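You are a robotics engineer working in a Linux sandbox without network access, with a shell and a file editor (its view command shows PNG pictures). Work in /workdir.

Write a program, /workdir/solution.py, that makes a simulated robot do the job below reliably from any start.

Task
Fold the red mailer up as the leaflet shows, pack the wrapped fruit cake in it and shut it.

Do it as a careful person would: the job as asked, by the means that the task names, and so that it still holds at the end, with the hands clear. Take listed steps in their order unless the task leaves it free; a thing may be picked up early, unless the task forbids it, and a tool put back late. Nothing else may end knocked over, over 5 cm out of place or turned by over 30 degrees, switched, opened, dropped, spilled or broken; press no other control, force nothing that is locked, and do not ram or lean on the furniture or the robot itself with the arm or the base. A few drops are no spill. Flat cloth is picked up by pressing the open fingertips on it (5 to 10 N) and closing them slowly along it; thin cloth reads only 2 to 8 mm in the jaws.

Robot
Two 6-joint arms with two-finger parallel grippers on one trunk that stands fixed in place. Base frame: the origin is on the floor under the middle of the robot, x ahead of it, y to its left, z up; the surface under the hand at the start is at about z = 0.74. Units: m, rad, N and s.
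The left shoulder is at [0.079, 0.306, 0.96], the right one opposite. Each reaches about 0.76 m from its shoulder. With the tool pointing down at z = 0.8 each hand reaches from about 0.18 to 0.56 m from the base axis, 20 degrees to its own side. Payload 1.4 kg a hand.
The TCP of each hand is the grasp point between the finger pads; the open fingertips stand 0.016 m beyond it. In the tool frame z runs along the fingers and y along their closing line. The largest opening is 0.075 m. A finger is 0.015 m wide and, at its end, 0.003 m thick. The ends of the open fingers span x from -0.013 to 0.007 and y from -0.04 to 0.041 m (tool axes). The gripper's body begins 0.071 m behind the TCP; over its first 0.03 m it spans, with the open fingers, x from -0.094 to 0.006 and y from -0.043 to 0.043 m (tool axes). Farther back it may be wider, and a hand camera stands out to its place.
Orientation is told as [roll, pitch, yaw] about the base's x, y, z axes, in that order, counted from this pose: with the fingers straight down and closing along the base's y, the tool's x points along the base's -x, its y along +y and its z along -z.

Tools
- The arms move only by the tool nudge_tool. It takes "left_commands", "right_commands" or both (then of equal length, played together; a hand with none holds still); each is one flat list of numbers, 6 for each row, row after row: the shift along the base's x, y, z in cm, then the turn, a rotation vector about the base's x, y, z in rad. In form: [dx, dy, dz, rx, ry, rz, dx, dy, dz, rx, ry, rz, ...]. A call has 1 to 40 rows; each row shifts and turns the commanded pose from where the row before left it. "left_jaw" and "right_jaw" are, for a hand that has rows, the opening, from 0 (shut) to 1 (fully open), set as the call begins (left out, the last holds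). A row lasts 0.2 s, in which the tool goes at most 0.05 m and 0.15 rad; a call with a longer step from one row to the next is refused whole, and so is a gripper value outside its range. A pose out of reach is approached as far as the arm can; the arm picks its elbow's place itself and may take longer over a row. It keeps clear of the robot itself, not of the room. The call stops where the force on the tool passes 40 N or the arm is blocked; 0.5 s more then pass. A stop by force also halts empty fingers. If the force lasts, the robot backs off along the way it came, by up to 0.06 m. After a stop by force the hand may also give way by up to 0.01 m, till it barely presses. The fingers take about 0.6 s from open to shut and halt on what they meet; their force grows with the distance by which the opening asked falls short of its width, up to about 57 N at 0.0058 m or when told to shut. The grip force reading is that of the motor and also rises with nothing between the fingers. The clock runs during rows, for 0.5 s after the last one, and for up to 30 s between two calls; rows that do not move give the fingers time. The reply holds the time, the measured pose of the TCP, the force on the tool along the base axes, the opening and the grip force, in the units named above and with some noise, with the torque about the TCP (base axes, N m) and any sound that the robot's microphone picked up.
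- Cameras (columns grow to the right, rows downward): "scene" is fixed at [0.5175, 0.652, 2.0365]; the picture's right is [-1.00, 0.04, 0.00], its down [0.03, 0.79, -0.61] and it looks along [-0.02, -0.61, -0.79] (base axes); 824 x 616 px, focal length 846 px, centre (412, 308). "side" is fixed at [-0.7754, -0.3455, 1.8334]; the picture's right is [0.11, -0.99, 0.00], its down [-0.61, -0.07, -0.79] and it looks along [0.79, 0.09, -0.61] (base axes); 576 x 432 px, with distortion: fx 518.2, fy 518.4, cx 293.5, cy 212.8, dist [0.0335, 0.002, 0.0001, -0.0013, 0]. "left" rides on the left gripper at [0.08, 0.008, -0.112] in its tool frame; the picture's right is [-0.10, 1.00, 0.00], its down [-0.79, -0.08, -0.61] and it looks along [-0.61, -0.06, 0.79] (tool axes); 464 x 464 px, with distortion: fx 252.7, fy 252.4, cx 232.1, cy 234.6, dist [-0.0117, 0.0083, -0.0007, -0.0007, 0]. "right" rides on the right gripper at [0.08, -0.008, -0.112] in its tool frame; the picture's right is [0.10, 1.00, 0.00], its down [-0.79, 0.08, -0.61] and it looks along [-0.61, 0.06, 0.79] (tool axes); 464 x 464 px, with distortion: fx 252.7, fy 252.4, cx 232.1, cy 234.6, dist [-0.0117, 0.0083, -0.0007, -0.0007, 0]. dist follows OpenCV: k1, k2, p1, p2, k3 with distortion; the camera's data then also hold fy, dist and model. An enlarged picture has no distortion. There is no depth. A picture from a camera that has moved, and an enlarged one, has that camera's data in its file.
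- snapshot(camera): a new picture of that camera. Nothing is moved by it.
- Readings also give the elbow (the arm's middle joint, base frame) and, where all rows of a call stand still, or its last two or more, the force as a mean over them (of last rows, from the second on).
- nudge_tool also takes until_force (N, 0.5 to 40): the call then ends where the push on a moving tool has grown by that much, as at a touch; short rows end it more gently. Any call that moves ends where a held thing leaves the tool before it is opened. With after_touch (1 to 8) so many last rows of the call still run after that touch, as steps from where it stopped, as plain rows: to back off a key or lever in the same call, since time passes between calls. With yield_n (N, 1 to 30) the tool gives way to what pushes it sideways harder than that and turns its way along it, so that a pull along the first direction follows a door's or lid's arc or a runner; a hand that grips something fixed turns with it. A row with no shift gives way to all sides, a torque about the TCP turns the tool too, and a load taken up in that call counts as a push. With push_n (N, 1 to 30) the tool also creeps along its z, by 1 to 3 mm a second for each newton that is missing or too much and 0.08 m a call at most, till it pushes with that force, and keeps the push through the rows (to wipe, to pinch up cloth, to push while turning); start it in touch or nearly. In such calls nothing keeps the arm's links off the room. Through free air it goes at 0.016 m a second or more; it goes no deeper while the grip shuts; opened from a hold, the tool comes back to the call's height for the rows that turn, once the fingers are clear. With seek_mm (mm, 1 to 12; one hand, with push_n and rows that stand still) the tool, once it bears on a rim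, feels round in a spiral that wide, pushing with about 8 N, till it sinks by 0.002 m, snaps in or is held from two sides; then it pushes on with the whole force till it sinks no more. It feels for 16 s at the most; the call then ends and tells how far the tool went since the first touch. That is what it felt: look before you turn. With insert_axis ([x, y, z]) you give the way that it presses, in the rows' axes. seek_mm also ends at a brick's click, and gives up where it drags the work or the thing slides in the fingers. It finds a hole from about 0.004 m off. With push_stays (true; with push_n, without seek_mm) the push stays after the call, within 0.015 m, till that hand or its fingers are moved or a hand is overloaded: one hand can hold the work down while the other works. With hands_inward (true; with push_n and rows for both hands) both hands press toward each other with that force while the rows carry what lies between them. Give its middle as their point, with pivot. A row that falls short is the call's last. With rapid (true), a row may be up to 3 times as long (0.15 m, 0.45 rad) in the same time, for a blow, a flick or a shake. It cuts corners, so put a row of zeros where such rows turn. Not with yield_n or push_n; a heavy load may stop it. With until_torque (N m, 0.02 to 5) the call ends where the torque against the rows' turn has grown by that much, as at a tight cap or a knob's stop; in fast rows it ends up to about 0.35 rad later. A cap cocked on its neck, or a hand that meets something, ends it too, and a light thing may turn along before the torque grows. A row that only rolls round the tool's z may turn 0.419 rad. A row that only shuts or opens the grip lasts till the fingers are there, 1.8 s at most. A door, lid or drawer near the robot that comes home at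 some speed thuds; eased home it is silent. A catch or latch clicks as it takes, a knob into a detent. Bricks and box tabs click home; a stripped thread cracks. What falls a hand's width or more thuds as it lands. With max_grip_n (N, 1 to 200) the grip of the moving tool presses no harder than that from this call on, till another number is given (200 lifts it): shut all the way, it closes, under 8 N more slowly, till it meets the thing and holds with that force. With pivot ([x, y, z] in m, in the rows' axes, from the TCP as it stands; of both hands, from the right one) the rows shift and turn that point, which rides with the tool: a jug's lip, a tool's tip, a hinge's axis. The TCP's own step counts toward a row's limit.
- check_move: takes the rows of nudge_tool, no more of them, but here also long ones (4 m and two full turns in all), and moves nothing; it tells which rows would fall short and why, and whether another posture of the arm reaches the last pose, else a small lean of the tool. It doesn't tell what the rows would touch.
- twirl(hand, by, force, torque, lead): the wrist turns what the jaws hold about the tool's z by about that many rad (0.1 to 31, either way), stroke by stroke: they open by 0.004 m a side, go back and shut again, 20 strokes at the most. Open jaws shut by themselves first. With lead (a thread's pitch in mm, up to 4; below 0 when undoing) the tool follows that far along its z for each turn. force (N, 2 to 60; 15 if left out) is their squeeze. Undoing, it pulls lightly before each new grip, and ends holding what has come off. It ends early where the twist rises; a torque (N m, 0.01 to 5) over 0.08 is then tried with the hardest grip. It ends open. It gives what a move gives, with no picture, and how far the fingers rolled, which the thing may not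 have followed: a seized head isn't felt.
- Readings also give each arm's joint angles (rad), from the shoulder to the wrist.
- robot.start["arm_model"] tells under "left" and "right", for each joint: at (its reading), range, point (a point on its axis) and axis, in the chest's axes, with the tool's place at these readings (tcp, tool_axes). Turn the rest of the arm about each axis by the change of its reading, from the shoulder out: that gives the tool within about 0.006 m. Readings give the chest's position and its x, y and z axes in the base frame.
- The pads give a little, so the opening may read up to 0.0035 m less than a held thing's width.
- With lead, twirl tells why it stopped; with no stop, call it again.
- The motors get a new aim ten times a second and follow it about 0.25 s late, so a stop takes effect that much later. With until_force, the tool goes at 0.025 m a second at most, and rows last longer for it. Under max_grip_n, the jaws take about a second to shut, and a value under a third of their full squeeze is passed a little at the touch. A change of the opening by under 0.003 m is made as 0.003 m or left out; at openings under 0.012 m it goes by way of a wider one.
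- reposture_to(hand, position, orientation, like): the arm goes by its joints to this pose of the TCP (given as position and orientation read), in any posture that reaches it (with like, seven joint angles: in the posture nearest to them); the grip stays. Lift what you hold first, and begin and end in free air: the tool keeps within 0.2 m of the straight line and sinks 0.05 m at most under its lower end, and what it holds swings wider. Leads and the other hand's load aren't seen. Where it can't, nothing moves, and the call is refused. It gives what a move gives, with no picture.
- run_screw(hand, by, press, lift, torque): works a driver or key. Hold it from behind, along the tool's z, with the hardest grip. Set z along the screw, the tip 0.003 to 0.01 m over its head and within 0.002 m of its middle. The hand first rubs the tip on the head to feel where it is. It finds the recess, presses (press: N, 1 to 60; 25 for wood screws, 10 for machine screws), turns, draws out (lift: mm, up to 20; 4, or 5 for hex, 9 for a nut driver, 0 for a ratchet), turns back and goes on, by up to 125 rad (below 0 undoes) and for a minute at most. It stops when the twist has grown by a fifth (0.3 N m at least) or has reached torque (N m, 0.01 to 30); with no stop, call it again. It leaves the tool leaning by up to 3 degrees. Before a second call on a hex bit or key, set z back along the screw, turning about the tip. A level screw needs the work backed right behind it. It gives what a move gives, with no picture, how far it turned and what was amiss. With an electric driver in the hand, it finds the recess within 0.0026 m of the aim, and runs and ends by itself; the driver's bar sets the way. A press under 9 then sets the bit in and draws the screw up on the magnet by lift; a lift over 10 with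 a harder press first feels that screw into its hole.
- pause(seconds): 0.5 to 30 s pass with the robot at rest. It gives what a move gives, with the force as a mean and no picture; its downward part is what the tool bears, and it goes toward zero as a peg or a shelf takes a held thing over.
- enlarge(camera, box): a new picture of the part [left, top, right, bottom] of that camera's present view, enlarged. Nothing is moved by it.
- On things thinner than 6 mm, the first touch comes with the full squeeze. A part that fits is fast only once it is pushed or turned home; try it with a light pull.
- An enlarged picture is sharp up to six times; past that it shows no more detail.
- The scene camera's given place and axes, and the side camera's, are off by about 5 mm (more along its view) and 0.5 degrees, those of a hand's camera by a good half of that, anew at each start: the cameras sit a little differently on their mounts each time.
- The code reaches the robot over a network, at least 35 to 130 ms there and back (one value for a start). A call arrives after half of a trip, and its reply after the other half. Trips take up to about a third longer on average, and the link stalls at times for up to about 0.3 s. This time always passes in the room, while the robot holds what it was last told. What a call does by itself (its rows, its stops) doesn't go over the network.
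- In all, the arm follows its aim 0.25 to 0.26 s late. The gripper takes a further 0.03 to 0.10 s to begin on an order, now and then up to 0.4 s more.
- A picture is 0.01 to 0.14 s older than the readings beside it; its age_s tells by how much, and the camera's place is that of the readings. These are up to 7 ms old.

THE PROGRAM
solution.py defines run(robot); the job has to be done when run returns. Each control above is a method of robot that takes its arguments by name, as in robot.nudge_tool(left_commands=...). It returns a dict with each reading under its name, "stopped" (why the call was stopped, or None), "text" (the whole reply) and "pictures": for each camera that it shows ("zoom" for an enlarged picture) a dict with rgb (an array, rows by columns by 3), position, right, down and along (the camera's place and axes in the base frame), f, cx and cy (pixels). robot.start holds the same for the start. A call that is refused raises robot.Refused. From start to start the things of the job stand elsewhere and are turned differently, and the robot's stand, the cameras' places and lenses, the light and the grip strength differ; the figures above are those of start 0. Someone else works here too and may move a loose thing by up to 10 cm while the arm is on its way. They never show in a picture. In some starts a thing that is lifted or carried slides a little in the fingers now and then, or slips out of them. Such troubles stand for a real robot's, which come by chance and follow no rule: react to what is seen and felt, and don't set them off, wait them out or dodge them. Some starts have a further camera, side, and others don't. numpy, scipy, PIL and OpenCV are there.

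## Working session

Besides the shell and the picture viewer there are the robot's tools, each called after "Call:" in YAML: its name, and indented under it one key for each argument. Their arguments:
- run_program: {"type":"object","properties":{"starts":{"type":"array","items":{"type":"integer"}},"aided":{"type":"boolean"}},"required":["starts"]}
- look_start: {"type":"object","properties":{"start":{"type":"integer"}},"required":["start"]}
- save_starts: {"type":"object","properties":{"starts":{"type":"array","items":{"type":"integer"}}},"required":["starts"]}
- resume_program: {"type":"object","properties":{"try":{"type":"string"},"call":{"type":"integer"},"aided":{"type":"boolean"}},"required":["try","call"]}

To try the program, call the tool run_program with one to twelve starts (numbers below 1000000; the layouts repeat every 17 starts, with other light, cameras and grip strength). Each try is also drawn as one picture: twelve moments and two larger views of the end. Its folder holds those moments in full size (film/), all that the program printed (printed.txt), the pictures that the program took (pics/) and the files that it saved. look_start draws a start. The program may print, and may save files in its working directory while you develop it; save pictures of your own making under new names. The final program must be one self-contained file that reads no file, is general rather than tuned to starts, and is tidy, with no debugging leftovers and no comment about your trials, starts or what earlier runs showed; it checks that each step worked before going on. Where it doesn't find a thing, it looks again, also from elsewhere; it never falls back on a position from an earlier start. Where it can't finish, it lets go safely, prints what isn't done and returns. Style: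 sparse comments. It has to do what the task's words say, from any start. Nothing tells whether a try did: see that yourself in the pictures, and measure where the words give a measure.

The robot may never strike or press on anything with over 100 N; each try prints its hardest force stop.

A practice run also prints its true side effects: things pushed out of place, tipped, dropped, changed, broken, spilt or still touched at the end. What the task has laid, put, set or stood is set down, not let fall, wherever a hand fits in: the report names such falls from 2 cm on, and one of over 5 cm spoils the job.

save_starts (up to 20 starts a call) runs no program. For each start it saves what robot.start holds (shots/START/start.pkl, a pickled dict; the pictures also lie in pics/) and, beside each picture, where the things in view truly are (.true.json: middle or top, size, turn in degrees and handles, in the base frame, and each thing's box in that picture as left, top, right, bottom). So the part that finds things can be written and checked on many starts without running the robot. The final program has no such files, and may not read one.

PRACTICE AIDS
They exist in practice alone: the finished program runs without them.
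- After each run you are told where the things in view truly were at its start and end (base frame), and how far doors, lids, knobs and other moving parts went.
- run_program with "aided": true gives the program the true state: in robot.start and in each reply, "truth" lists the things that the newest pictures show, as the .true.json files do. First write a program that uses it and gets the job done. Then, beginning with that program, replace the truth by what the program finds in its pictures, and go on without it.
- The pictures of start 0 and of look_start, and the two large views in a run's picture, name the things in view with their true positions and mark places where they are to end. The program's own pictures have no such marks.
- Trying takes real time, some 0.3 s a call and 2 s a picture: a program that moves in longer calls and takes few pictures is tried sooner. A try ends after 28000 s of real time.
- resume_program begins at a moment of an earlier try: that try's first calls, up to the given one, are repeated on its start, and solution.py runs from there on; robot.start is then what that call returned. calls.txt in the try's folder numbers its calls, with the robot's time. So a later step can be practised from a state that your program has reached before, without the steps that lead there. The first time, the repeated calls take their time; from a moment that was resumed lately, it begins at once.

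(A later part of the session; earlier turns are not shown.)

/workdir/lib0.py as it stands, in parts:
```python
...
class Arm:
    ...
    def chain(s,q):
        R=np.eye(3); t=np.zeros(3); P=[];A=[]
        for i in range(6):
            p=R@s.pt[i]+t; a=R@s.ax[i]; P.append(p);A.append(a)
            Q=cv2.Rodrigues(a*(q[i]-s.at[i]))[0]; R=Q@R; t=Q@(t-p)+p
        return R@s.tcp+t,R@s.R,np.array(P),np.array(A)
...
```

```bash
cd /workdir
head -3 runs/027_start2/calls.txt; tail -2 runs/027_start2/calls.txt; ls runs/027_start2 runs/027_start2/film; python3 - <<'E'
from lib0 import *
np.set_printoptions(precision=4,suppress=True)
for i in (2,5):
  s=pickle.load(open(f'shots/{i}/start.pkl','rb'))
  for h in ('left','right'):
    A=Arm(s,h); p,R,P,X=A.chain(np.array([0,0,np.pi/2,0,np.pi/2,0])); print(i,h,p,'\n',R if i==2 else '','\n',np.c_[P,X])
E
```

```text
1 2.8 s nudge_tool
2 4.8 s nudge_tool
3 6.8 s nudge_tool
79 365.7 s pause
80 366.5 s nudge_tool
runs/027_start2:
calls.txt
film
film.png
log.pkl
pics
printed.txt
solution.py

runs/027_start2/film:
00_65s.png
01_71s.png
02_85s.png
03_118s.png
04_125s.png
05_161s.png
06_222s.png
07_257s.png
08_271s.png
09_304s.png
10_366s.png
11_367s.png
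2 left [0.5654 0.3    1.2399] 
 [[ 0.  0.  1.]
 [ 0.  1. -0.]
 [-1.  0.  0.]] 
 [[ 0.06    0.3     0.919   0.      0.     -1.    ]
 [ 0.08    0.3     0.9599  0.      1.      0.    ]
 [ 0.08    0.3     1.2239  0.      1.     -0.    ]
 [ 0.325   0.3     1.2839  0.      1.     -0.    ]
 [ 0.399   0.3     1.3234  0.     -0.      1.    ]
 [ 0.4343  0.3     1.284  -1.      0.     -0.0001]]
2 right [ 0.5653 -0.3     1.2399] 
 [[-0.      0.0001  1.    ]
 [-0.0001  1.     -0.0001]
 [-1.     -0.0001 -0.    ]] 
 [[ 0.06   -0.3     0.919   0.      0.      1.    ]
 [ 0.08   -0.3     0.9599  0.0001  1.      0.    ]
 [ 0.08   -0.2999  1.2239  0.0001  1.      0.    ]
 [ 0.325  -0.2999  1.2839  0.0001  1.      0.    ]
 [ 0.399  -0.3     1.3234  0.     -0.     -1.    ]
 [ 0.4343 -0.3001  1.2839  1.     -0.0001 -0.    ]]
5 left [0.5653 0.3    1.24  ] 
  
 [[ 0.06    0.3     0.919   0.      0.     -1.    ]
 [ 0.08    0.2999  0.9599 -0.      1.      0.    ]
 [ 0.08    0.3     1.2239 -0.      1.     -0.    ]
 [ 0.325   0.3     1.284  -0.      1.     -0.    ]
 [ 0.3991  0.3     1.3235 -0.0002 -0.      1.    ]
 [ 0.4343  0.3     1.284  -1.     -0.0001 -0.0002]]
5 right [ 0.5653 -0.3     1.2399] 
  
 [[ 0.06   -0.3     0.919   0.      0.      1.    ]
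 [ 0.08   -0.3     0.9599 -0.      1.      0.    ]
 [ 0.08   -0.3     1.2239 -0.      1.      0.    ]
 [ 0.325  -0.3     1.2839 -0.      1.      0.    ]
 [ 0.399  -0.3     1.3234  0.0001  0.     -1.    ]
 [ 0.4343 -0.3     1.2839  1.      0.      0.0001]]
```

```bash
cd /workdir && ls && cat lib0.py && cat lib1.py && cat b.sh && cat fake.py
```

```text
b.sh
cal2.pkl
calfit.py
e1.py
e10.py
e2.py
e3.py
e4.py
e5.py
e6.py
e7.py
e8.py
e9.py
fake.py
fing.py
lay.py
lib0.py
lib1.py
mom.py
mont.py
pics
reach.py
rect0.py
runs
shots
solution.py
st2.py
start0
stiff.py
stiff2.py
top.py
v
vis0.py
import numpy as np, pickle, time, cv2
from scipy.spatial.transform import Rotation as Ro
DOWN=np.diag([-1.,1,-1])
def E(*a): return Ro.from_euler('xyz',a,degrees=True).as_matrix()@DOWN
def rot(v): return Ro.from_rotvec(v).as_matrix()
def rvec(R): return Ro.from_matrix(R).as_rotvec()
def pose(r,h): return np.array(r[h+'_position']), Ro.from_euler('xyz',r[h+'_orientation']).as_matrix()@DOWN
def Rz(d): return rot([0,0,np.radians(d)])
def Ry(d): return rot([0,np.radians(d),0])
def Rx(d): return rot([np.radians(d),0,0])
IDX=[0,1,3,4,5,6]
class Arm:
    def __init__(s,start,h):
        m=start['arm_model'][h]; c=np.array(start['chest position'])
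        s.at=np.array(m['at'])[IDX]; s.lim=np.array(m['range'])[IDX]
        s.pt=np.array(m['point'])[IDX]+c; s.ax=np.array(m['axis'])[IDX]; s.ax/=np.linalg.norm(s.ax,axis=1)[:,None]
        s.tcp=np.array(m['tcp'])+c; s.R=Ro.from_matrix(np.array(m['tool_axes']).T).as_matrix()
    def chain(s,q):
        R=np.eye(3); t=np.zeros(3); P=[];A=[]
        for i in range(6):
            p=R@s.pt[i]+t; a=R@s.ax[i]; P.append(p);A.append(a)
            Q=cv2.Rodrigues(a*(q[i]-s.at[i]))[0]; R=Q@R; t=Q@(t-p)+p
        return R@s.tcp+t,R@s.R,np.array(P),np.array(A)
    def fk(s,q): return s.chain(q)[:2]
    def jac(s,q):
        p,R,P,A=s.chain(q); return np.vstack([np.cross(A,p-P).T,A.T])
    def ik(s,p,R,q0=None,it=40):
        q=np.array(s.at if q0 is None else q0,float)
        for _ in range(it):
            p1,R1,P,A=s.chain(q); e=np.r_[p-p1,0.2*cv2.Rodrigues(R@R1.T)[0].ravel()]
            if np.linalg.norm(e)<2e-4: break
            J=np.vstack([np.cross(A,p1-P).T,0.2*A.T])
            d=np.linalg.solve(J.T@J+1e-4*np.eye(6),J.T@e); d*=min(1,0.5/np.abs(d).max())
            q=np.clip(q+d,s.lim[:,0],s.lim[:,1])
        return q,np.linalg.norm(e)
def joints(r,h): return np.array(r[h+'_joint angles'])[IDX]
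def project(c,P):
    d=np.asarray(P)-c['position']; z=d@c['along']; x=d@c['right']/z; y=d@c['down']/z
    if 'dist' in c:
        k1,k2,p1,p2,k3=c['dist']; r2=x*x+y*y; g=1+r2*(k1+r2*(k2+r2*k3))
        x,y=x*g+2*p1*x*y+p2*(r2+2*x*x),y*g+p1*(r2+2*y*y)+2*p2*x*y
    return np.stack([x*c['f']+c['cx'],y*c.get('fy',c['f'])+c['cy']],-1)
class Mover:
    def __init__(s,robot):
        s.robot=robot; s.r=robot.start; s.cmd={h:pose(s.r,h) for h in ('left','right')}
    def go(s,step=0.03,turn=0.12,hold=0,kw=None,**tg):
        n=1; kw=dict(kw or {})
        for h,(p,R) in tg.items():
            n=max(n,int(np.ceil(np.linalg.norm(np.array(p)-s.cmd[h][0])/step)),int(np.ceil(np.linalg.norm(rvec(R@s.cmd[h][1].T))/turn)))
        for h,(p,R) in tg.items():
            row=list((np.array(p)-s.cmd[h][0])/n*100)+list(rvec(R@s.cmd[h][1].T)/n)
            kw[h+'_commands']=[float(x) for x in row]*n+[0]*6*hold
            s.cmd[h]=(np.array(p,float),R)
        s.r=s.robot.nudge_tool(**kw)
        if s.r['stopped']: print('STOP',s.r['stopped'])
        return s.r
    def zoom(s,p,w=150,cam='scene'):
        u,v=project(s.robot.start['pictures'][cam],p)
        return s.robot.enlarge(camera=cam,box=[int(u-w*2/3),int(v-w/2),int(u+w*2/3),int(v+w/2)])
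LOG=[]
DQ={'right':np.radians([-0.6,1.2,-1.5,2.2,1.4,-1.4]),'left':np.radians([0,-0.8,1.8,-1.8,-0.3,4.2])}
KJ=np.array([250,300,350,22,14,10.])
SH={'red mailer ':'','right ':'R','left ':'L','front ':'f','back ':'b',' wall':'W','wall':'W','outer':'o','inner':'i',' ':''}
def short(n):
    for a,b in SH.items(): n=n.replace(a,b)
    return n
def wr(F,at=(0,0,0)):
    F=np.array(F,float); return np.r_[F,np.cross(np.array(at)/1000,F)]
class Rig(Mover):
    def __init__(s,robot,cen,psi,start=None):
        Mover.__init__(s,robot); s.st=start or robot.start; s.arm={h:Arm(s.st,h) for h in DQ}; s.c=np.r_[cen,0.74]; s.B=Rz(psi); s.at={h:(*s.tip(h),np.zeros(6)) for h in DQ}
    def rebase(s,cen=None,psi=None):
        if cen is None:
            t=[t for t in s.r.get('truth',[]) if t['name']=='red mailer']
            if not t: return
            cen,psi=t[0]['centre'][:2],t[0]['yaw']+90
        c,B=np.r_[cen,0.74],Rz(psi); Q=B.T@s.B
        s.at={h:(Q@p+B.T@(s.c-c)*1000,Q@R,np.r_[Q@W[:3],Q@W[3:]]) for h,(p,R,W) in s.at.items()}; s.c,s.B=c,B
    def tip(s,h):
        q=joints(s.r,h); p,R=s.arm[h].fk(q+DQ[h]); p0,R0=s.arm[h].fk(q); p=p+pose(s.r,h)[0]-p0
        return s.B.T@(p+R[:,2]*0.016-s.c)*1000,s.B.T@R
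    def tocmd(s,h,p,R,W,q):
        R=s.B@R; q,e=s.arm[h].ik(s.c+s.B@np.array(p)/1000-R[:,2]*0.016,R,q)
        if e>0.002: print('IK',h,np.round(p),round(e,4),np.round(q,2)); raise RuntimeError('ik')
        F=s.B@W[:3]; tau=s.arm[h].jac(q).T@np.r_[F,s.B@W[3:]+np.cross(R[:,2]*0.016,F)]
        return s.arm[h].fk(q-DQ[h]+tau/KJ),q
    def path(s,tag='',step=25,turn=7,hold=0,kw=None,df=5,**ways):
        kw=dict(kw or {}); rows={}
        for h,w in ways.items():
            q=joints(s.r,h); rows[h]=[]
            for p,R,*W in w:
                p0,R0,W0=s.at[h]; p=p0 if p is None else np.array(p,float); R=R0 if R is None else R; v=rvec(R@R0.T); W=np.r_[W[0],0,0,0][:6] if W else np.zeros(6)
                n=max(1,int(np.ceil(np.linalg.norm(p-p0)/step)),int(np.ceil(np.degrees(np.linalg.norm(v))/turn)),int(np.ceil(np.linalg.norm((W-W0)[:3])/df)))
                for k in range(1,n+1):
                    (a,A),q=s.tocmd(h,p0+(p-p0)*k/n,rot(v*k/n)@R0,W0+(W-W0)*k/n,q)
                    d,t=(a-s.cmd[h][0])*100,rvec(A@s.cmd[h][1].T); m=int(max(np.linalg.norm(d)/4.9,np.linalg.norm(t)/0.148))+1
                    rows[h]+=[[float(x)/m for x in np.r_[d,t]]]*m; s.cmd[h]=(a,A)
                s.at[h]=(p,R,W)
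        n=max(map(len,rows.values()))+hold
        for i in range(0,n,40):
            for h in rows: kw[h+'_commands']=sum((rows[h]+[[0]*6]*n)[i:min(n,i+40)],[])
            s.r=s.robot.nudge_tool(**kw)
            if 'out of reach' in s.r['text']: s.say('CLAMP',ways); raise RuntimeError('clamp')
            if s.r['stopped']:
                for h in rows: s.cmd[h]=pose(s.r,h); s.at[h]=(*s.tip(h),np.zeros(6))
                break
        LOG.append((dict(s.cmd),{k:v for k,v in s.r.items() if k!='pictures'},hold)); pickle.dump(LOG,open('log.pkl','wb'))
        if tag or s.r['stopped']: s.say(tag,ways)
    def say(s,tag,hs=('left','right')):
        o=tag
        for h in hs: o+=' %s%s e%s a%s F%s w%.1f/%.0f'%(h[0],f0(s.tip(h)[0]),f1(s.tip(h)[0]-s.at[h][0]),f0(np.degrees(rvec(s.tip(h)[1]@s.at[h][1].T))),f0(s.B.T@s.r.get(h+'_mean force',s.r[h+'_ft_force'])),s.r[h+'_opening']*1000,s.r[h+'_grasp_force'])
        for l in s.r['text'].split('\n'):
            if l and not l.startswith(('t:','left_','right_','left joints','right joints','chest','stops so','stopped')): o+=' <'+l[:100]+'>'
        print(o,(s.r['stopped'] or '')[:70],s.truth())
    def truth(s):
        o=''
        for t in s.r.get('truth',[]):
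            if t['name']=='red mailer': o='box%s %d/%s '%(f0(s.B.T@(t['centre']-s.c)*1000),t['yaw']+90-np.degrees(np.arctan2(s.B[1,0],s.B[0,0])),t['tilt'])+o
            elif abs(t.get('now',0))>0.9: o+='%s=%d '%(short(t['name']),round(t['now']))
        return o
    def look(s,p=(0,0,30),w=260,cam='scene'):
        u,v=project(s.st['pictures'][cam],s.c+s.B@np.array(p)/1000)
        return s.robot.enlarge(camera=cam,box=[int(u-w*2/3),int(v-w/2),int(u+w*2/3),int(v+w/2)])
def T(yaw,pitch=0,roll=0): return Rz(yaw)@Ry(-pitch)@Rx(roll)@DOWN
def f1(v): return '['+' '.join('%.1f'%x for x in v)+']'
def f0(v): return '['+' '.join('%d'%round(x) for x in v)+']'
cat lib0.py st2.py lib1.py $1 > solution.py
"""dry run of solution.py with ideal arms: python3 fake.py START"""
from lib0 import *
import sys,runpy,os,copy
class Refused(Exception): pass
class Fake:
    Refused=Refused
    def __init__(s,i):
        s.start=pickle.load(open(f'/workdir/shots/{i}/start.pkl','rb')); s.arm={h:Arm(s.start,h) for h in ('left','right')}
        s.r={k:v for k,v in s.start.items() if k not in('pictures','arm_model')}; s.r['truth']=[]; s.r['text']=''; s.r['stopped']=None
        s.cmd={h:pose(s.r,h) for h in s.arm}; s.q={h:joints(s.r,h) for h in s.arm}; s.n=0
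    def nudge_tool(s,**k):
        s.n+=1
        for h in s.arm:
            rows=np.reshape(k.get(h+'_commands',[]),(-1,6)); assert len(rows)<=40
            for w in rows:
                if np.linalg.norm(w[:3])>5 or np.linalg.norm(w[3:])>0.15: raise Refused('long row')
                p,R=s.cmd[h]; s.cmd[h]=(p+w[:3]/100,rot(w[3:])@R); s.q[h],e=s.arm[h].ik(*s.cmd[h],s.q[h])
                if e>0.001: print('FAKE: unreachable',h,s.n,e)
            p,R=s.cmd[h]; s.r[h+'_position']=list(p); s.r[h+'_orientation']=list(Ro.from_matrix(R@DOWN).as_euler('xyz'))
            q=np.zeros(7); q[IDX]=s.q[h]; s.r[h+'_joint angles']=list(q)
            if h+'_jaw' in k: s.r[h+'_opening']=max(k[h+'_jaw']*0.075,0.06 if 'max_grip_n' in k else 0)
        return dict(s.r)
    def pause(s,**k): return dict(s.r)
    def enlarge(s,**k): return {'pictures':{'zoom':s.start['pictures']['scene']}}
    def snapshot(s,camera): return {'pictures':{camera:s.start['pictures'][camera]}}
os.makedirs('/tmp/fk',exist_ok=True); os.chdir('/tmp/fk')
runpy.run_path('/workdir/solution.py')['run'](Fake(int(sys.argv[1]) if sys.argv[1:] else 2))
```

```bash
cd /workdir && cat e9.py && cat e10.py && cat vis0.py && cat calfit.py && wc st2.py
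```

```text
def run(robot):
    M=Rig(robot,[0.37,-0.065],-27)
    y=-25
    def PB(xa,za,w,tilt,P=0,share=1):
        d=Ry(tilt)@[-w/2-1.5,0,0]
        return (np.array([xa,y,za])+d,Ry(tilt)@T(90,0),wr((0,0,-P),-d*share))
    def G(tilt,r,side=0,P=0):
        return (np.array([-61.5,y,1.5])+Ry(tilt)@[-side,0,r],Ry(tilt)@T(90,0),wr((0,0,-P),Ry(tilt)@[0,0,-r]))
    W=lambda:M.r['right_opening']*1000
    M.path(left=[((-220,380,230),T(10,0))]); M.path(right=[((-60,-120,170),T(70,0))],kw=dict(right_jaw=1))
    M.path(right=[PB(-55,40,75,-2)])
    for k,(top,t0) in enumerate(((32,-2),(46,1),(40,1))):
        M.path(right=[PB(-54,9,75,t0),PB(-54,2,75,t0),PB(-54,2,75,t0,14,0.5+k/2)],step=3,hold=1)
        M.path('shut',right=[PB(-54,2,(71,70,64)[k],t0,14,0.5+k/2)],hold=6,kw=dict(right_jaw=0,max_grip_n=7.5))
        M.path(right=[PB(-54,1,W(),t0+1,24)])
        M.path('roll',right=[PB(-55,1,W(),t0+1,24),PB(-56,0,W(),top/2,25),PB(-56,-1,W(),top,25)],turn=3,hold=3,kw=dict(right_jaw=0,max_grip_n=9))
        top-=20
        M.path('ease',right=[PB(-56,0,W(),top,20)],turn=4)
        M.path('open',right=[PB(-56,0,75,top,12)],hold=2,kw=dict(right_jaw=1))
        M.path('lift',right=[PB(-55,3,75,top),PB(-54,10,75,top)],hold=1)
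        M.path(right=[PB(-54,14,75,0)]); M.rebase()
    M.path('in',right=[G(-10,24,14),G(-20,22,10)],hold=2)
    M.look((-80,y,10),130)
    M.path('grip',right=[G(-20,22,0)],step=4,hold=4,kw=dict(right_jaw=0,max_grip_n=40))
    M.look((-80,y,10),130)
    for t in (0,22):
        M.path('over',right=[G(t,22,0,8)],hold=2)
    M.look((-80,y,10),130)
    M.path('back',right=[G(0,22,0,8)],hold=2)
    M.path('open',right=[G(0,22)],hold=2,kw=dict(right_jaw=0.4))
def ang(M,n): return ([t['now'] for t in M.r['truth'] if t['name']=='red mailer '+n]+[45])[0]
def run(robot):
    M=Rig(robot,[0.404,-0.08],-27,ST2); y=-25
    def G(tilt,r,side=0,P=0,t2=None):
        return (np.array([-61.5,y,1.5])+Ry(tilt)@[-side,0,r],Ry(tilt if t2 is None else t2)@T(90,0),wr((0,0,-P),Ry(tilt)@[0,0,-r]*int(t2 is None)))
    M.path('up',right=[G(0,75)],kw=dict(right_jaw=30/75)); M.rebase()
    for top,hold in ((0,0),(0,1),(0,3),(26,0)):
        t=max(-38,ang(M,'front wall')-90); r=18 if top==0 else 42
        M.path(right=[G(t,75,5)]); M.path(right=[G(t,r,4)],hold=1)
        M.path(right=[G(t,r)],hold=5,kw=dict(right_jaw=0,max_grip_n=40))
        M.path(right=[G(t,r,0,5),G((t+top)/2,r,0,5),G(top,r,0,5)],hold=2)
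        for i in range(hold): robot.pause(seconds=30)
        if top: break
        b=-35
        M.path(right=[G((b+top)/2,18,0,5),G(b,18,0,3)],hold=2)
        M.path(right=[G(b,18)],kw=dict(right_jaw=30/75),hold=2); M.path('rest after %d'%hold,right=[G(b,75)]); M.rebase()
        if hold==3:
            robot.pause(seconds=30); M.path('30 s later',right=[(None,None)])
    M.say('gripped',['right'])
    def Bt(a,phi,w,P=0): return (np.array([-61.5,y,1.5])+Ry(a-90)@[-1.5,0,44]+Ry(phi)@[w/2,0,0],Ry(phi)@T(90,0),wr((0,0,-P),Ry(phi)@[-w/2,0,0]))
    M.path('fork',right=[Bt(125,26,12,3)],kw=dict(right_jaw=12/75))
    M.path('fork',right=[Bt(140,20,20,4)],kw=dict(right_jaw=20/75))
    M.path('fork',right=[Bt(155,8,28,4)],kw=dict(right_jaw=28/75))
    M.path('flat',right=[Bt(176,-8,28,5)],step=5,hold=2); M.look((-40,y,10),130)
    M.path('up',right=[Bt(150,-8,28),Bt(120,-8,28),Bt(95,-8,28),Bt(75,-8,28)]); M.path('rest',right=[G(0,80)])
    robot.pause(seconds=30); M.path('30 s later',right=[(None,None)])
    robot.pause(seconds=30); robot.pause(seconds=30);M.path('90 s later',right=[(None,None)])
from lib0 import *
def half_outline():
    return [(-124,0.0),]
H=[(-113.5,0),(-115,5.5),(-119,9.3),(-124,10.6),(-124,105),(-122,105),(-120.3,136),(-106.5,161),(-68,161),(-64.3,157),(-62.7,157),(-62.7,171.3),(-58.7,171.3),(-55.8,237.5),(-44,237.5),(-42,240.5),(-22,240.5),(-20,237.5),
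   (20,237.5),(22,240.5),(42,240.5),(44,237.5),(55.8,237.5),(58.7,171.3),(62.7,171.3),(62.7,157),(64.3,157),(68,161),(106.5,161),(120.3,136),(122,105),(124.5,105),(124.5,96.6),(127,96.6),(128,104),(133,115),(143,126),(158,138),(177,149.7),(218,149.7),(236.5,96.6),(243.5,96.6),(243.5,91.6),(277,91.6),(286,90),(293,85),(297.5,78),(299,70),(299,0)]
OUT=np.array(H+[(x,-y) for x,y in H[-2:0:-1]])/1000
SLOTS=[np.array([(a,b),(a,d),(c,d),(c,b)])/1000 for a,c in ((-45,-19.5),(19.5,45)) for b,d in ((98.6,103.3),(-103.3,-98.6))]
def samples(step=0.005):
    P=[];N=[]
    for a,b in zip(OUT,np.roll(OUT,-1,0)):
        L=np.linalg.norm(b-a)
        if L<0.007: continue
        t=(b-a)/L; n=max(1,int(L/step))
        for k in range(n):
            p=a+t*L*(k+.5)/n
            if abs(abs(p[0])-0.0627)<0.001 and abs(p[1])<0.163: continue
            P.append(p);N.append([-t[1],t[0]])
    return np.array(P),np.array(N)
def redness(rgb):
    f=rgb.astype('f4'); return (f[...,0]-f[...,1])/(f.sum(2)+30)
def moved(c,x,piv=None):
    c=dict(c); Q=rot(x[3:6]); piv=c['position'] if piv is None else piv
    c['position']=Q@(c['position']-piv)+piv+x[:3]
    for k in ('right','down','along'): c[k]=Q@c[k]
    return c
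def samp(im,uv):
    return cv2.remap(im,(uv[...,0]).astype('f4'),(uv[...,1]).astype('f4'),cv2.INTER_LINEAR,borderMode=cv2.BORDER_CONSTANT,borderValue=np.nan)
def fit_cam(c,cen,psi,mask=None,x=None,off=0.0):
    P,N=samples(); R=Rz(psi)
    W=np.c_[P,np.full(len(P),0.743)]@R.T+np.r_[cen,0]; W2=W+0.001*np.c_[N,0*N[:,0]]@R.T
    f=c['rgb'].astype('f4'); red=cv2.GaussianBlur(f[...,0]-f[...,1],(0,0),0.7); rn=redness(c['rgb'])
    if mask is not None: red[mask]=np.nan
    x=np.zeros(6) if x is None else x
    for rng in (25,18,12,8,5,4,4,4):
        cc=moved(c,x); uv=project(cc,W)-off; Tg=project(cc,W+0.001*np.c_[-N[:,1],N[:,0],0*N[:,0]]@R.T)-off-uv
        n=np.c_[Tg[:,1],-Tg[:,0]]; n/=np.linalg.norm(n,axis=1)[:,None]; n*=np.sign(((project(cc,W2)-off-uv)*n).sum(1))[:,None]
        s=np.arange(-rng-2,rng+2.1,0.5); pr=samp(red,uv[:,None]+s[None,:,None]*n[:,None])
        g=pr[:,:-4]-pr[:,4:]; g=np.nan_to_num(g,nan=-1); k=np.clip(g.argmax(1),1,g.shape[1]-2); i=np.arange(len(k))
        a,b,d=g[i,k-1],g[i,k],g[i,k+1]; sub=np.clip(0.5*(a-d)/np.minimum(a-2*b+d,-1e-6),-1,1)
        e=s[k+2]+0.5*sub; ok=(b>20)&(a>0)&(d>0)&((W-cc['position'])@cc['along']>0.03)
        tgt=uv+e[:,None]*n
        for it in range(4):
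            F=lambda x:((project(moved(c,x),W)-off-tgt)*n).sum(1)[ok]
            r=F(x); J=np.array([(F(x+1e-5*np.eye(6)[j])-r)/1e-5 for j in range(6)]).T
            w=1/(1+(r/max(0.6,rng/5))**2); Lm=np.diag([1/0.02**2]*3+[1/0.08**2]*3)
            x=x-np.linalg.solve(J.T@(J*w[:,None])+Lm,J.T@(w*r)+Lm@x)
    return x,ok.sum(),np.median(np.abs(r)),np.mean(np.abs(r)<1)
def grip_mask(rgb):
    f=cv2.GaussianBlur(rgb.astype('f4'),(0,0),1); m=((np.abs(f[...,0]-f[...,2])<25)&(f.max(2)<105)&(f[...,0]>=f[...,2]-2)).astype('u1'); m[:170]=0
    return cv2.dilate(m,np.ones((7,7)))>0
def draw(c,cen,psi):
    im=c['rgb'][...,::-1].copy()
    for poly in [OUT]+SLOTS:
        Q=np.vstack([a+(b-a)*np.linspace(0,1,10)[:,None] for a,b in zip(poly,np.roll(poly,-1,0))])
        W=np.c_[Q,np.full(len(Q),0.743)]@Rz(psi).T+np.r_[cen,0]
        cv2.polylines(im,[np.int32(project(c,W)*16)],True,(0,255,0),1,cv2.LINE_AA,4)
    return im
if __name__=='__main__':
    from mont import mont
    log,cal=pickle.load(open('runs/005_start2/log.pkl','rb'))
    ims=[];res=[]
    for h,cmd,r,sn in cal:
        c=sn['pictures'][h]; x,n,med,fr=fit_cam(c,[0.37,-0.065],-27,grip_mask(c['rgb']))
        p,R=pose(r,h); dp=rot(x[3:])@(p-c['position'])+c['position']+x[:3]-p
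        print(h[0],'track',np.round((p-cmd[0])*1000),'dTCP',np.round(dp*1000,1),'drot',np.round(np.degrees(x[3:]),1),'tool',np.round(R.T@np.degrees(x[3:]),1),n,round(med,2),round(fr,2),np.round(joints(r,h),2))
        ims.append(draw(moved(c,x),[0.37,-0.065],-27)); res.append((h,joints(r,h),p,R,dp,x[3:]))
    pickle.dump(res,open('cal2.pkl','wb'))
    mont(ims[:4]+ims[10:14],'v/m.png',4,480)
from lib0 import *
np.set_printoptions(precision=1,suppress=True,linewidth=200)
res=pickle.load(open('cal2.pkl','rb')); s=pickle.load(open('shots/2/start.pkl','rb'))
for h in ('right','left'):
    A=Arm(s,h); rows=[];b=[]; prev=None
    for hh,q,p,R,dp,dr in res:
        if hh!=h: continue
        J=A.jac(q); M=np.zeros((6,6)); M[:3,:3]=R; M[3:,3:]=R
        W=np.diag([1,1,1,.2,.2,.2])
        print(' dq',np.degrees(np.linalg.solve(J,np.r_[dp,dr])), 'dir',None if prev is None else np.sign(np.round(q-prev,2))); prev=q
        rows.append(W@np.c_[J,M]); b.append(W@np.r_[dp,dr])
    Am=np.vstack(rows); b=np.concatenate(b); L=np.diag([.001/.05]*6+[.001/.003]*3+[.001/.006]*3)
    x=np.linalg.lstsq(np.vstack([Am,L]),np.r_[b,np.zeros(12)],rcond=None)[0]
    print(h,np.degrees(x[:6]),x[6:9]*1000,np.degrees(x[9:])); print((b-Am@x).reshape(-1,6)*[1000,1000,1000,286,286,286])
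   3  326 2763 st2.py
```

View /workdir/start0/pics/000_scene.png

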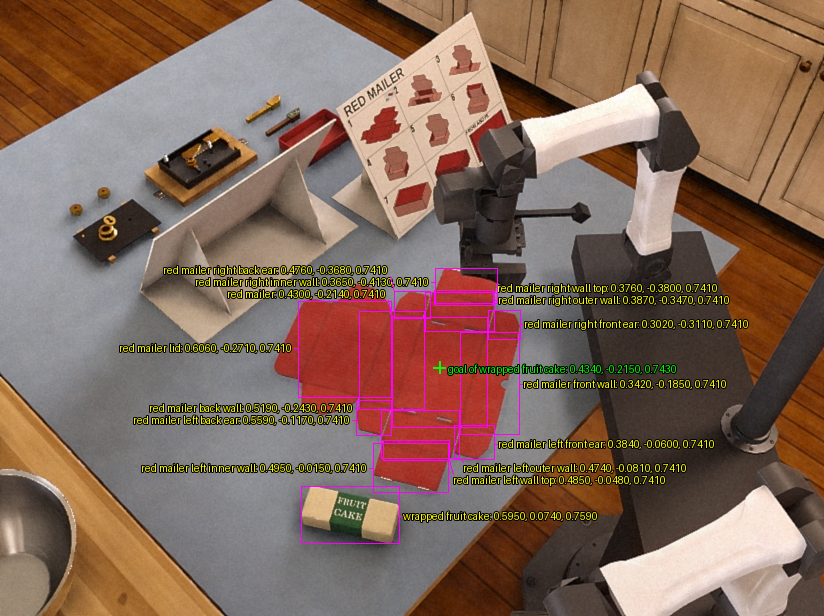

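```bash
cd /workdir && ls v runs pics | head -100; cat st2.py | cut -c1-300; cat mont.py; cat shots/2/pics/000_scene.true.json | python3 -c "
import json,sys
d=json.load(sys.stdin)
print(type(d))
for t in (d if isinstance(d,list) else d.get('things',d)): print(json.dumps(t)[:330])" | head -30
```

```text
pics:

runs:
002_start16
003_start2
004_start2
005_start2
006_start2
007_start2
008_start2
009_start2
010_start2
011_start2
012_start2
013_start2
014_start2
015_start2
016_start2
017_start2
018_start2
019_start2
020_start2
021_start2
022_start2
023_start2
024_start2
025_start2
026_start2
027_start2

v:
all0.png
all1.png
all2.png
leaf.png
m.png
m2.png
rect.png
ST2={'arm_model': {'left': {'at': [0.54838, 0.28938, 0.0, 1.45281, 1.39958, 1.56486, 0.54646], 'range': [[-2.58309, 3.01942], [-1.53589, 2.05949], [0.0, 0.0], [0.03491, 3.05433], [-1.53589, 1.53589], [0.03491, 3.10669], [-2.05949, 2.05949]], 'point': [[0.06, 0.3, -0.0409], [0.0771, 0.2896, 0.0], [0.
for c in ST2["pictures"].values():
    for k in ("position","right","down","along"): c[k]=np.array(c[k])
import cv2,glob,sys,numpy as np
def mont(files,out,cols=3,w=600,label=True):
    ims=[]
    for f in files:
        im=cv2.imread(f) if isinstance(f,str) else f
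        s=min(w/im.shape[1],w*0.75/im.shape[0]) if im.shape[0]!=im.shape[1] else w*0.75/im.shape[0]
        im=cv2.resize(im,None,fx=s,fy=s,interpolation=cv2.INTER_AREA if s<1 else cv2.INTER_CUBIC)
        c=np.zeros((int(w*.75)+1,w+1,3),np.uint8); c[:im.shape[0],:im.shape[1]]=im
        if label and isinstance(f,str): cv2.putText(c,f.split('/')[-1][:-4],(3,14),0,0.5,(0,255,255),1)
        ims.append(c)
    while len(ims)%cols: ims.append(ims[0]*0)
    cv2.imwrite(out,np.vstack([np.hstack(ims[i:i+cols]) for i in range(0,len(ims),cols)]))
if __name__=='__main__':
    mont(sys.argv[3:],'v/m.png',int(sys.argv[1]),int(sys.argv[2]))
<class 'dict'>
{"name": "red mailer", "centre": [0.37, -0.065, 0.741], "size": [0.216, 0.123, 0.003], "yaw": -117.0, "tilt": 0, "foot_top_z": [0.74, 0.743], "box": [353, 261, 503, 367]}
{"name": "wrapped fruit cake", "centre": [0.632, 0.167, 0.759], "size": [0.15, 0.055, 0.038], "yaw": 20.0, "tilt": 0, "foot_top_z": [0.74, 0.778], "box": [552, 402, 639, 515]}
{"name": "red mailer inside", "top": [0.374, -0.066, 0.743], "size": [0.172, 0.096], "yaw": -117.0}
{"name": "red mailer left front ear", "centre": [0.35, 0.095, 0.741], "handles": [[0.363, 0.113, 0.741]], "moves": "turns", "axis": [0.89, -0.46, 0.0], "pivot": [0.335, 0.072, 0.741], "now": -0.0, "shut_open": [90.0, 0.0], "box": [502, 281, 543, 319]}
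{"name": "red mailer right outer wall", "centre": [0.306, -0.189, 0.741], "moves": "turns", "axis": [-0.89, 0.46, 0.0], "pivot": [0.321, -0.161, 0.741], "now": 0.0, "shut_open": [90.0, 0.0], "box": [320, 247, 388, 314]}
{"name": "red mailer right front ear", "centre": [0.228, -0.14, 0.741], "handles": [[0.222, -0.162, 0.741]], "moves": "turns", "axis": [-0.89, 0.46, 0.0], "pivot": [0.239, -0.115, 0.741], "now": -0.0, "shut_open": [90.0, 0.0], "box": [364, 232, 406, 261]}
{"name": "red mailer right wall top", "centre": [0.29, -0.22, 0.741], "moves": "turns", "axis": [-0.89, 0.46, 0.0], "pivot": [0.292, -0.217, 0.741], "now": 0.0, "shut_open": [90.0, 0.0], "box": [318, 248, 356, 298]}
{"name": "red mailer front wall", "centre": [0.288, -0.022, 0.741], "moves": "turns", "axis": [0.46, 0.89, 0.0], "pivot": [0.316, -0.036, 0.741], "now": 0.0, "shut_open": [90.0, 0.0], "box": [390, 237, 516, 308]}
{"name": "red mailer right inner wall", "centre": [0.275, -0.25, 0.741], "handles": [[0.264, -0.271, 0.741]], "moves": "turns", "axis": [-0.89, 0.46, 0.0], "pivot": [0.289, -0.223, 0.741], "now": 0.0, "shut_open": [90.0, 0.0], "box": [289, 237, 353, 296]}
{"name": "red mailer right back ear", "centre": [0.391, -0.224, 0.741], "handles": [[0.378, -0.242, 0.741]], "moves": "turns", "axis": [-0.89, 0.46, 0.0], "pivot": [0.406, -0.201, 0.741], "now": 0.0, "shut_open": [90.0, 0.0], "box": [311, 303, 354, 342]}
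{"name": "red mailer left outer wall", "centre": [0.435, 0.06, 0.741], "moves": "turns", "axis": [0.89, -0.46, 0.0], "pivot": [0.42, 0.032, 0.741], "now": 0.0, "shut_open": [90.0, 0.0], "box": [472, 308, 539, 384]}
{"name": "red mailer left wall top", "centre": [0.451, 0.091, 0.741], "moves": "turns", "axis": [0.89, -0.46, 0.0], "pivot": [0.449, 0.088, 0.741], "now": 0.0, "shut_open": [90.0, 0.0], "box": [510, 324, 541, 383]}
{"name": "red mailer back wall", "centre": [0.453, -0.107, 0.741], "moves": "turns", "axis": [-0.46, -0.89, 0.0], "pivot": [0.425, -0.093, 0.741], "now": -0.0, "shut_open": [90.0, 0.0], "box": [335, 314, 470, 398]}
{"name": "red mailer left inner wall", "centre": [0.466, 0.121, 0.741], "handles": [[0.477, 0.142, 0.741]], "moves": "turns", "axis": [0.89, -0.46, 0.0], "pivot": [0.452, 0.094, 0.741], "now": 0.0, "shut_open": [90.0, 0.0], "box": [514, 326, 576, 398]}
{"name": "red mailer right lid wing", "centre": [0.48, -0.256, 0.741], "handles": [[0.481, -0.282, 0.741]], "moves": "turns", "axis": [-0.89, 0.46, 0.0], "pivot": [0.489, -0.234, 0.741], "now": 0.0, "shut_open": [90.0, 0.0], "box": [279, 344, 338, 401]}
{"name": "red mailer lid", "centre": [0.534, -0.149, 0.741], "moves": "turns", "axis": [-0.46, -0.89, 0.0], "pivot": [0.481, -0.122, 0.741], "now": -0.0, "shut_open": [90.0, 0.0], "box": [298, 345, 448, 462]}
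```

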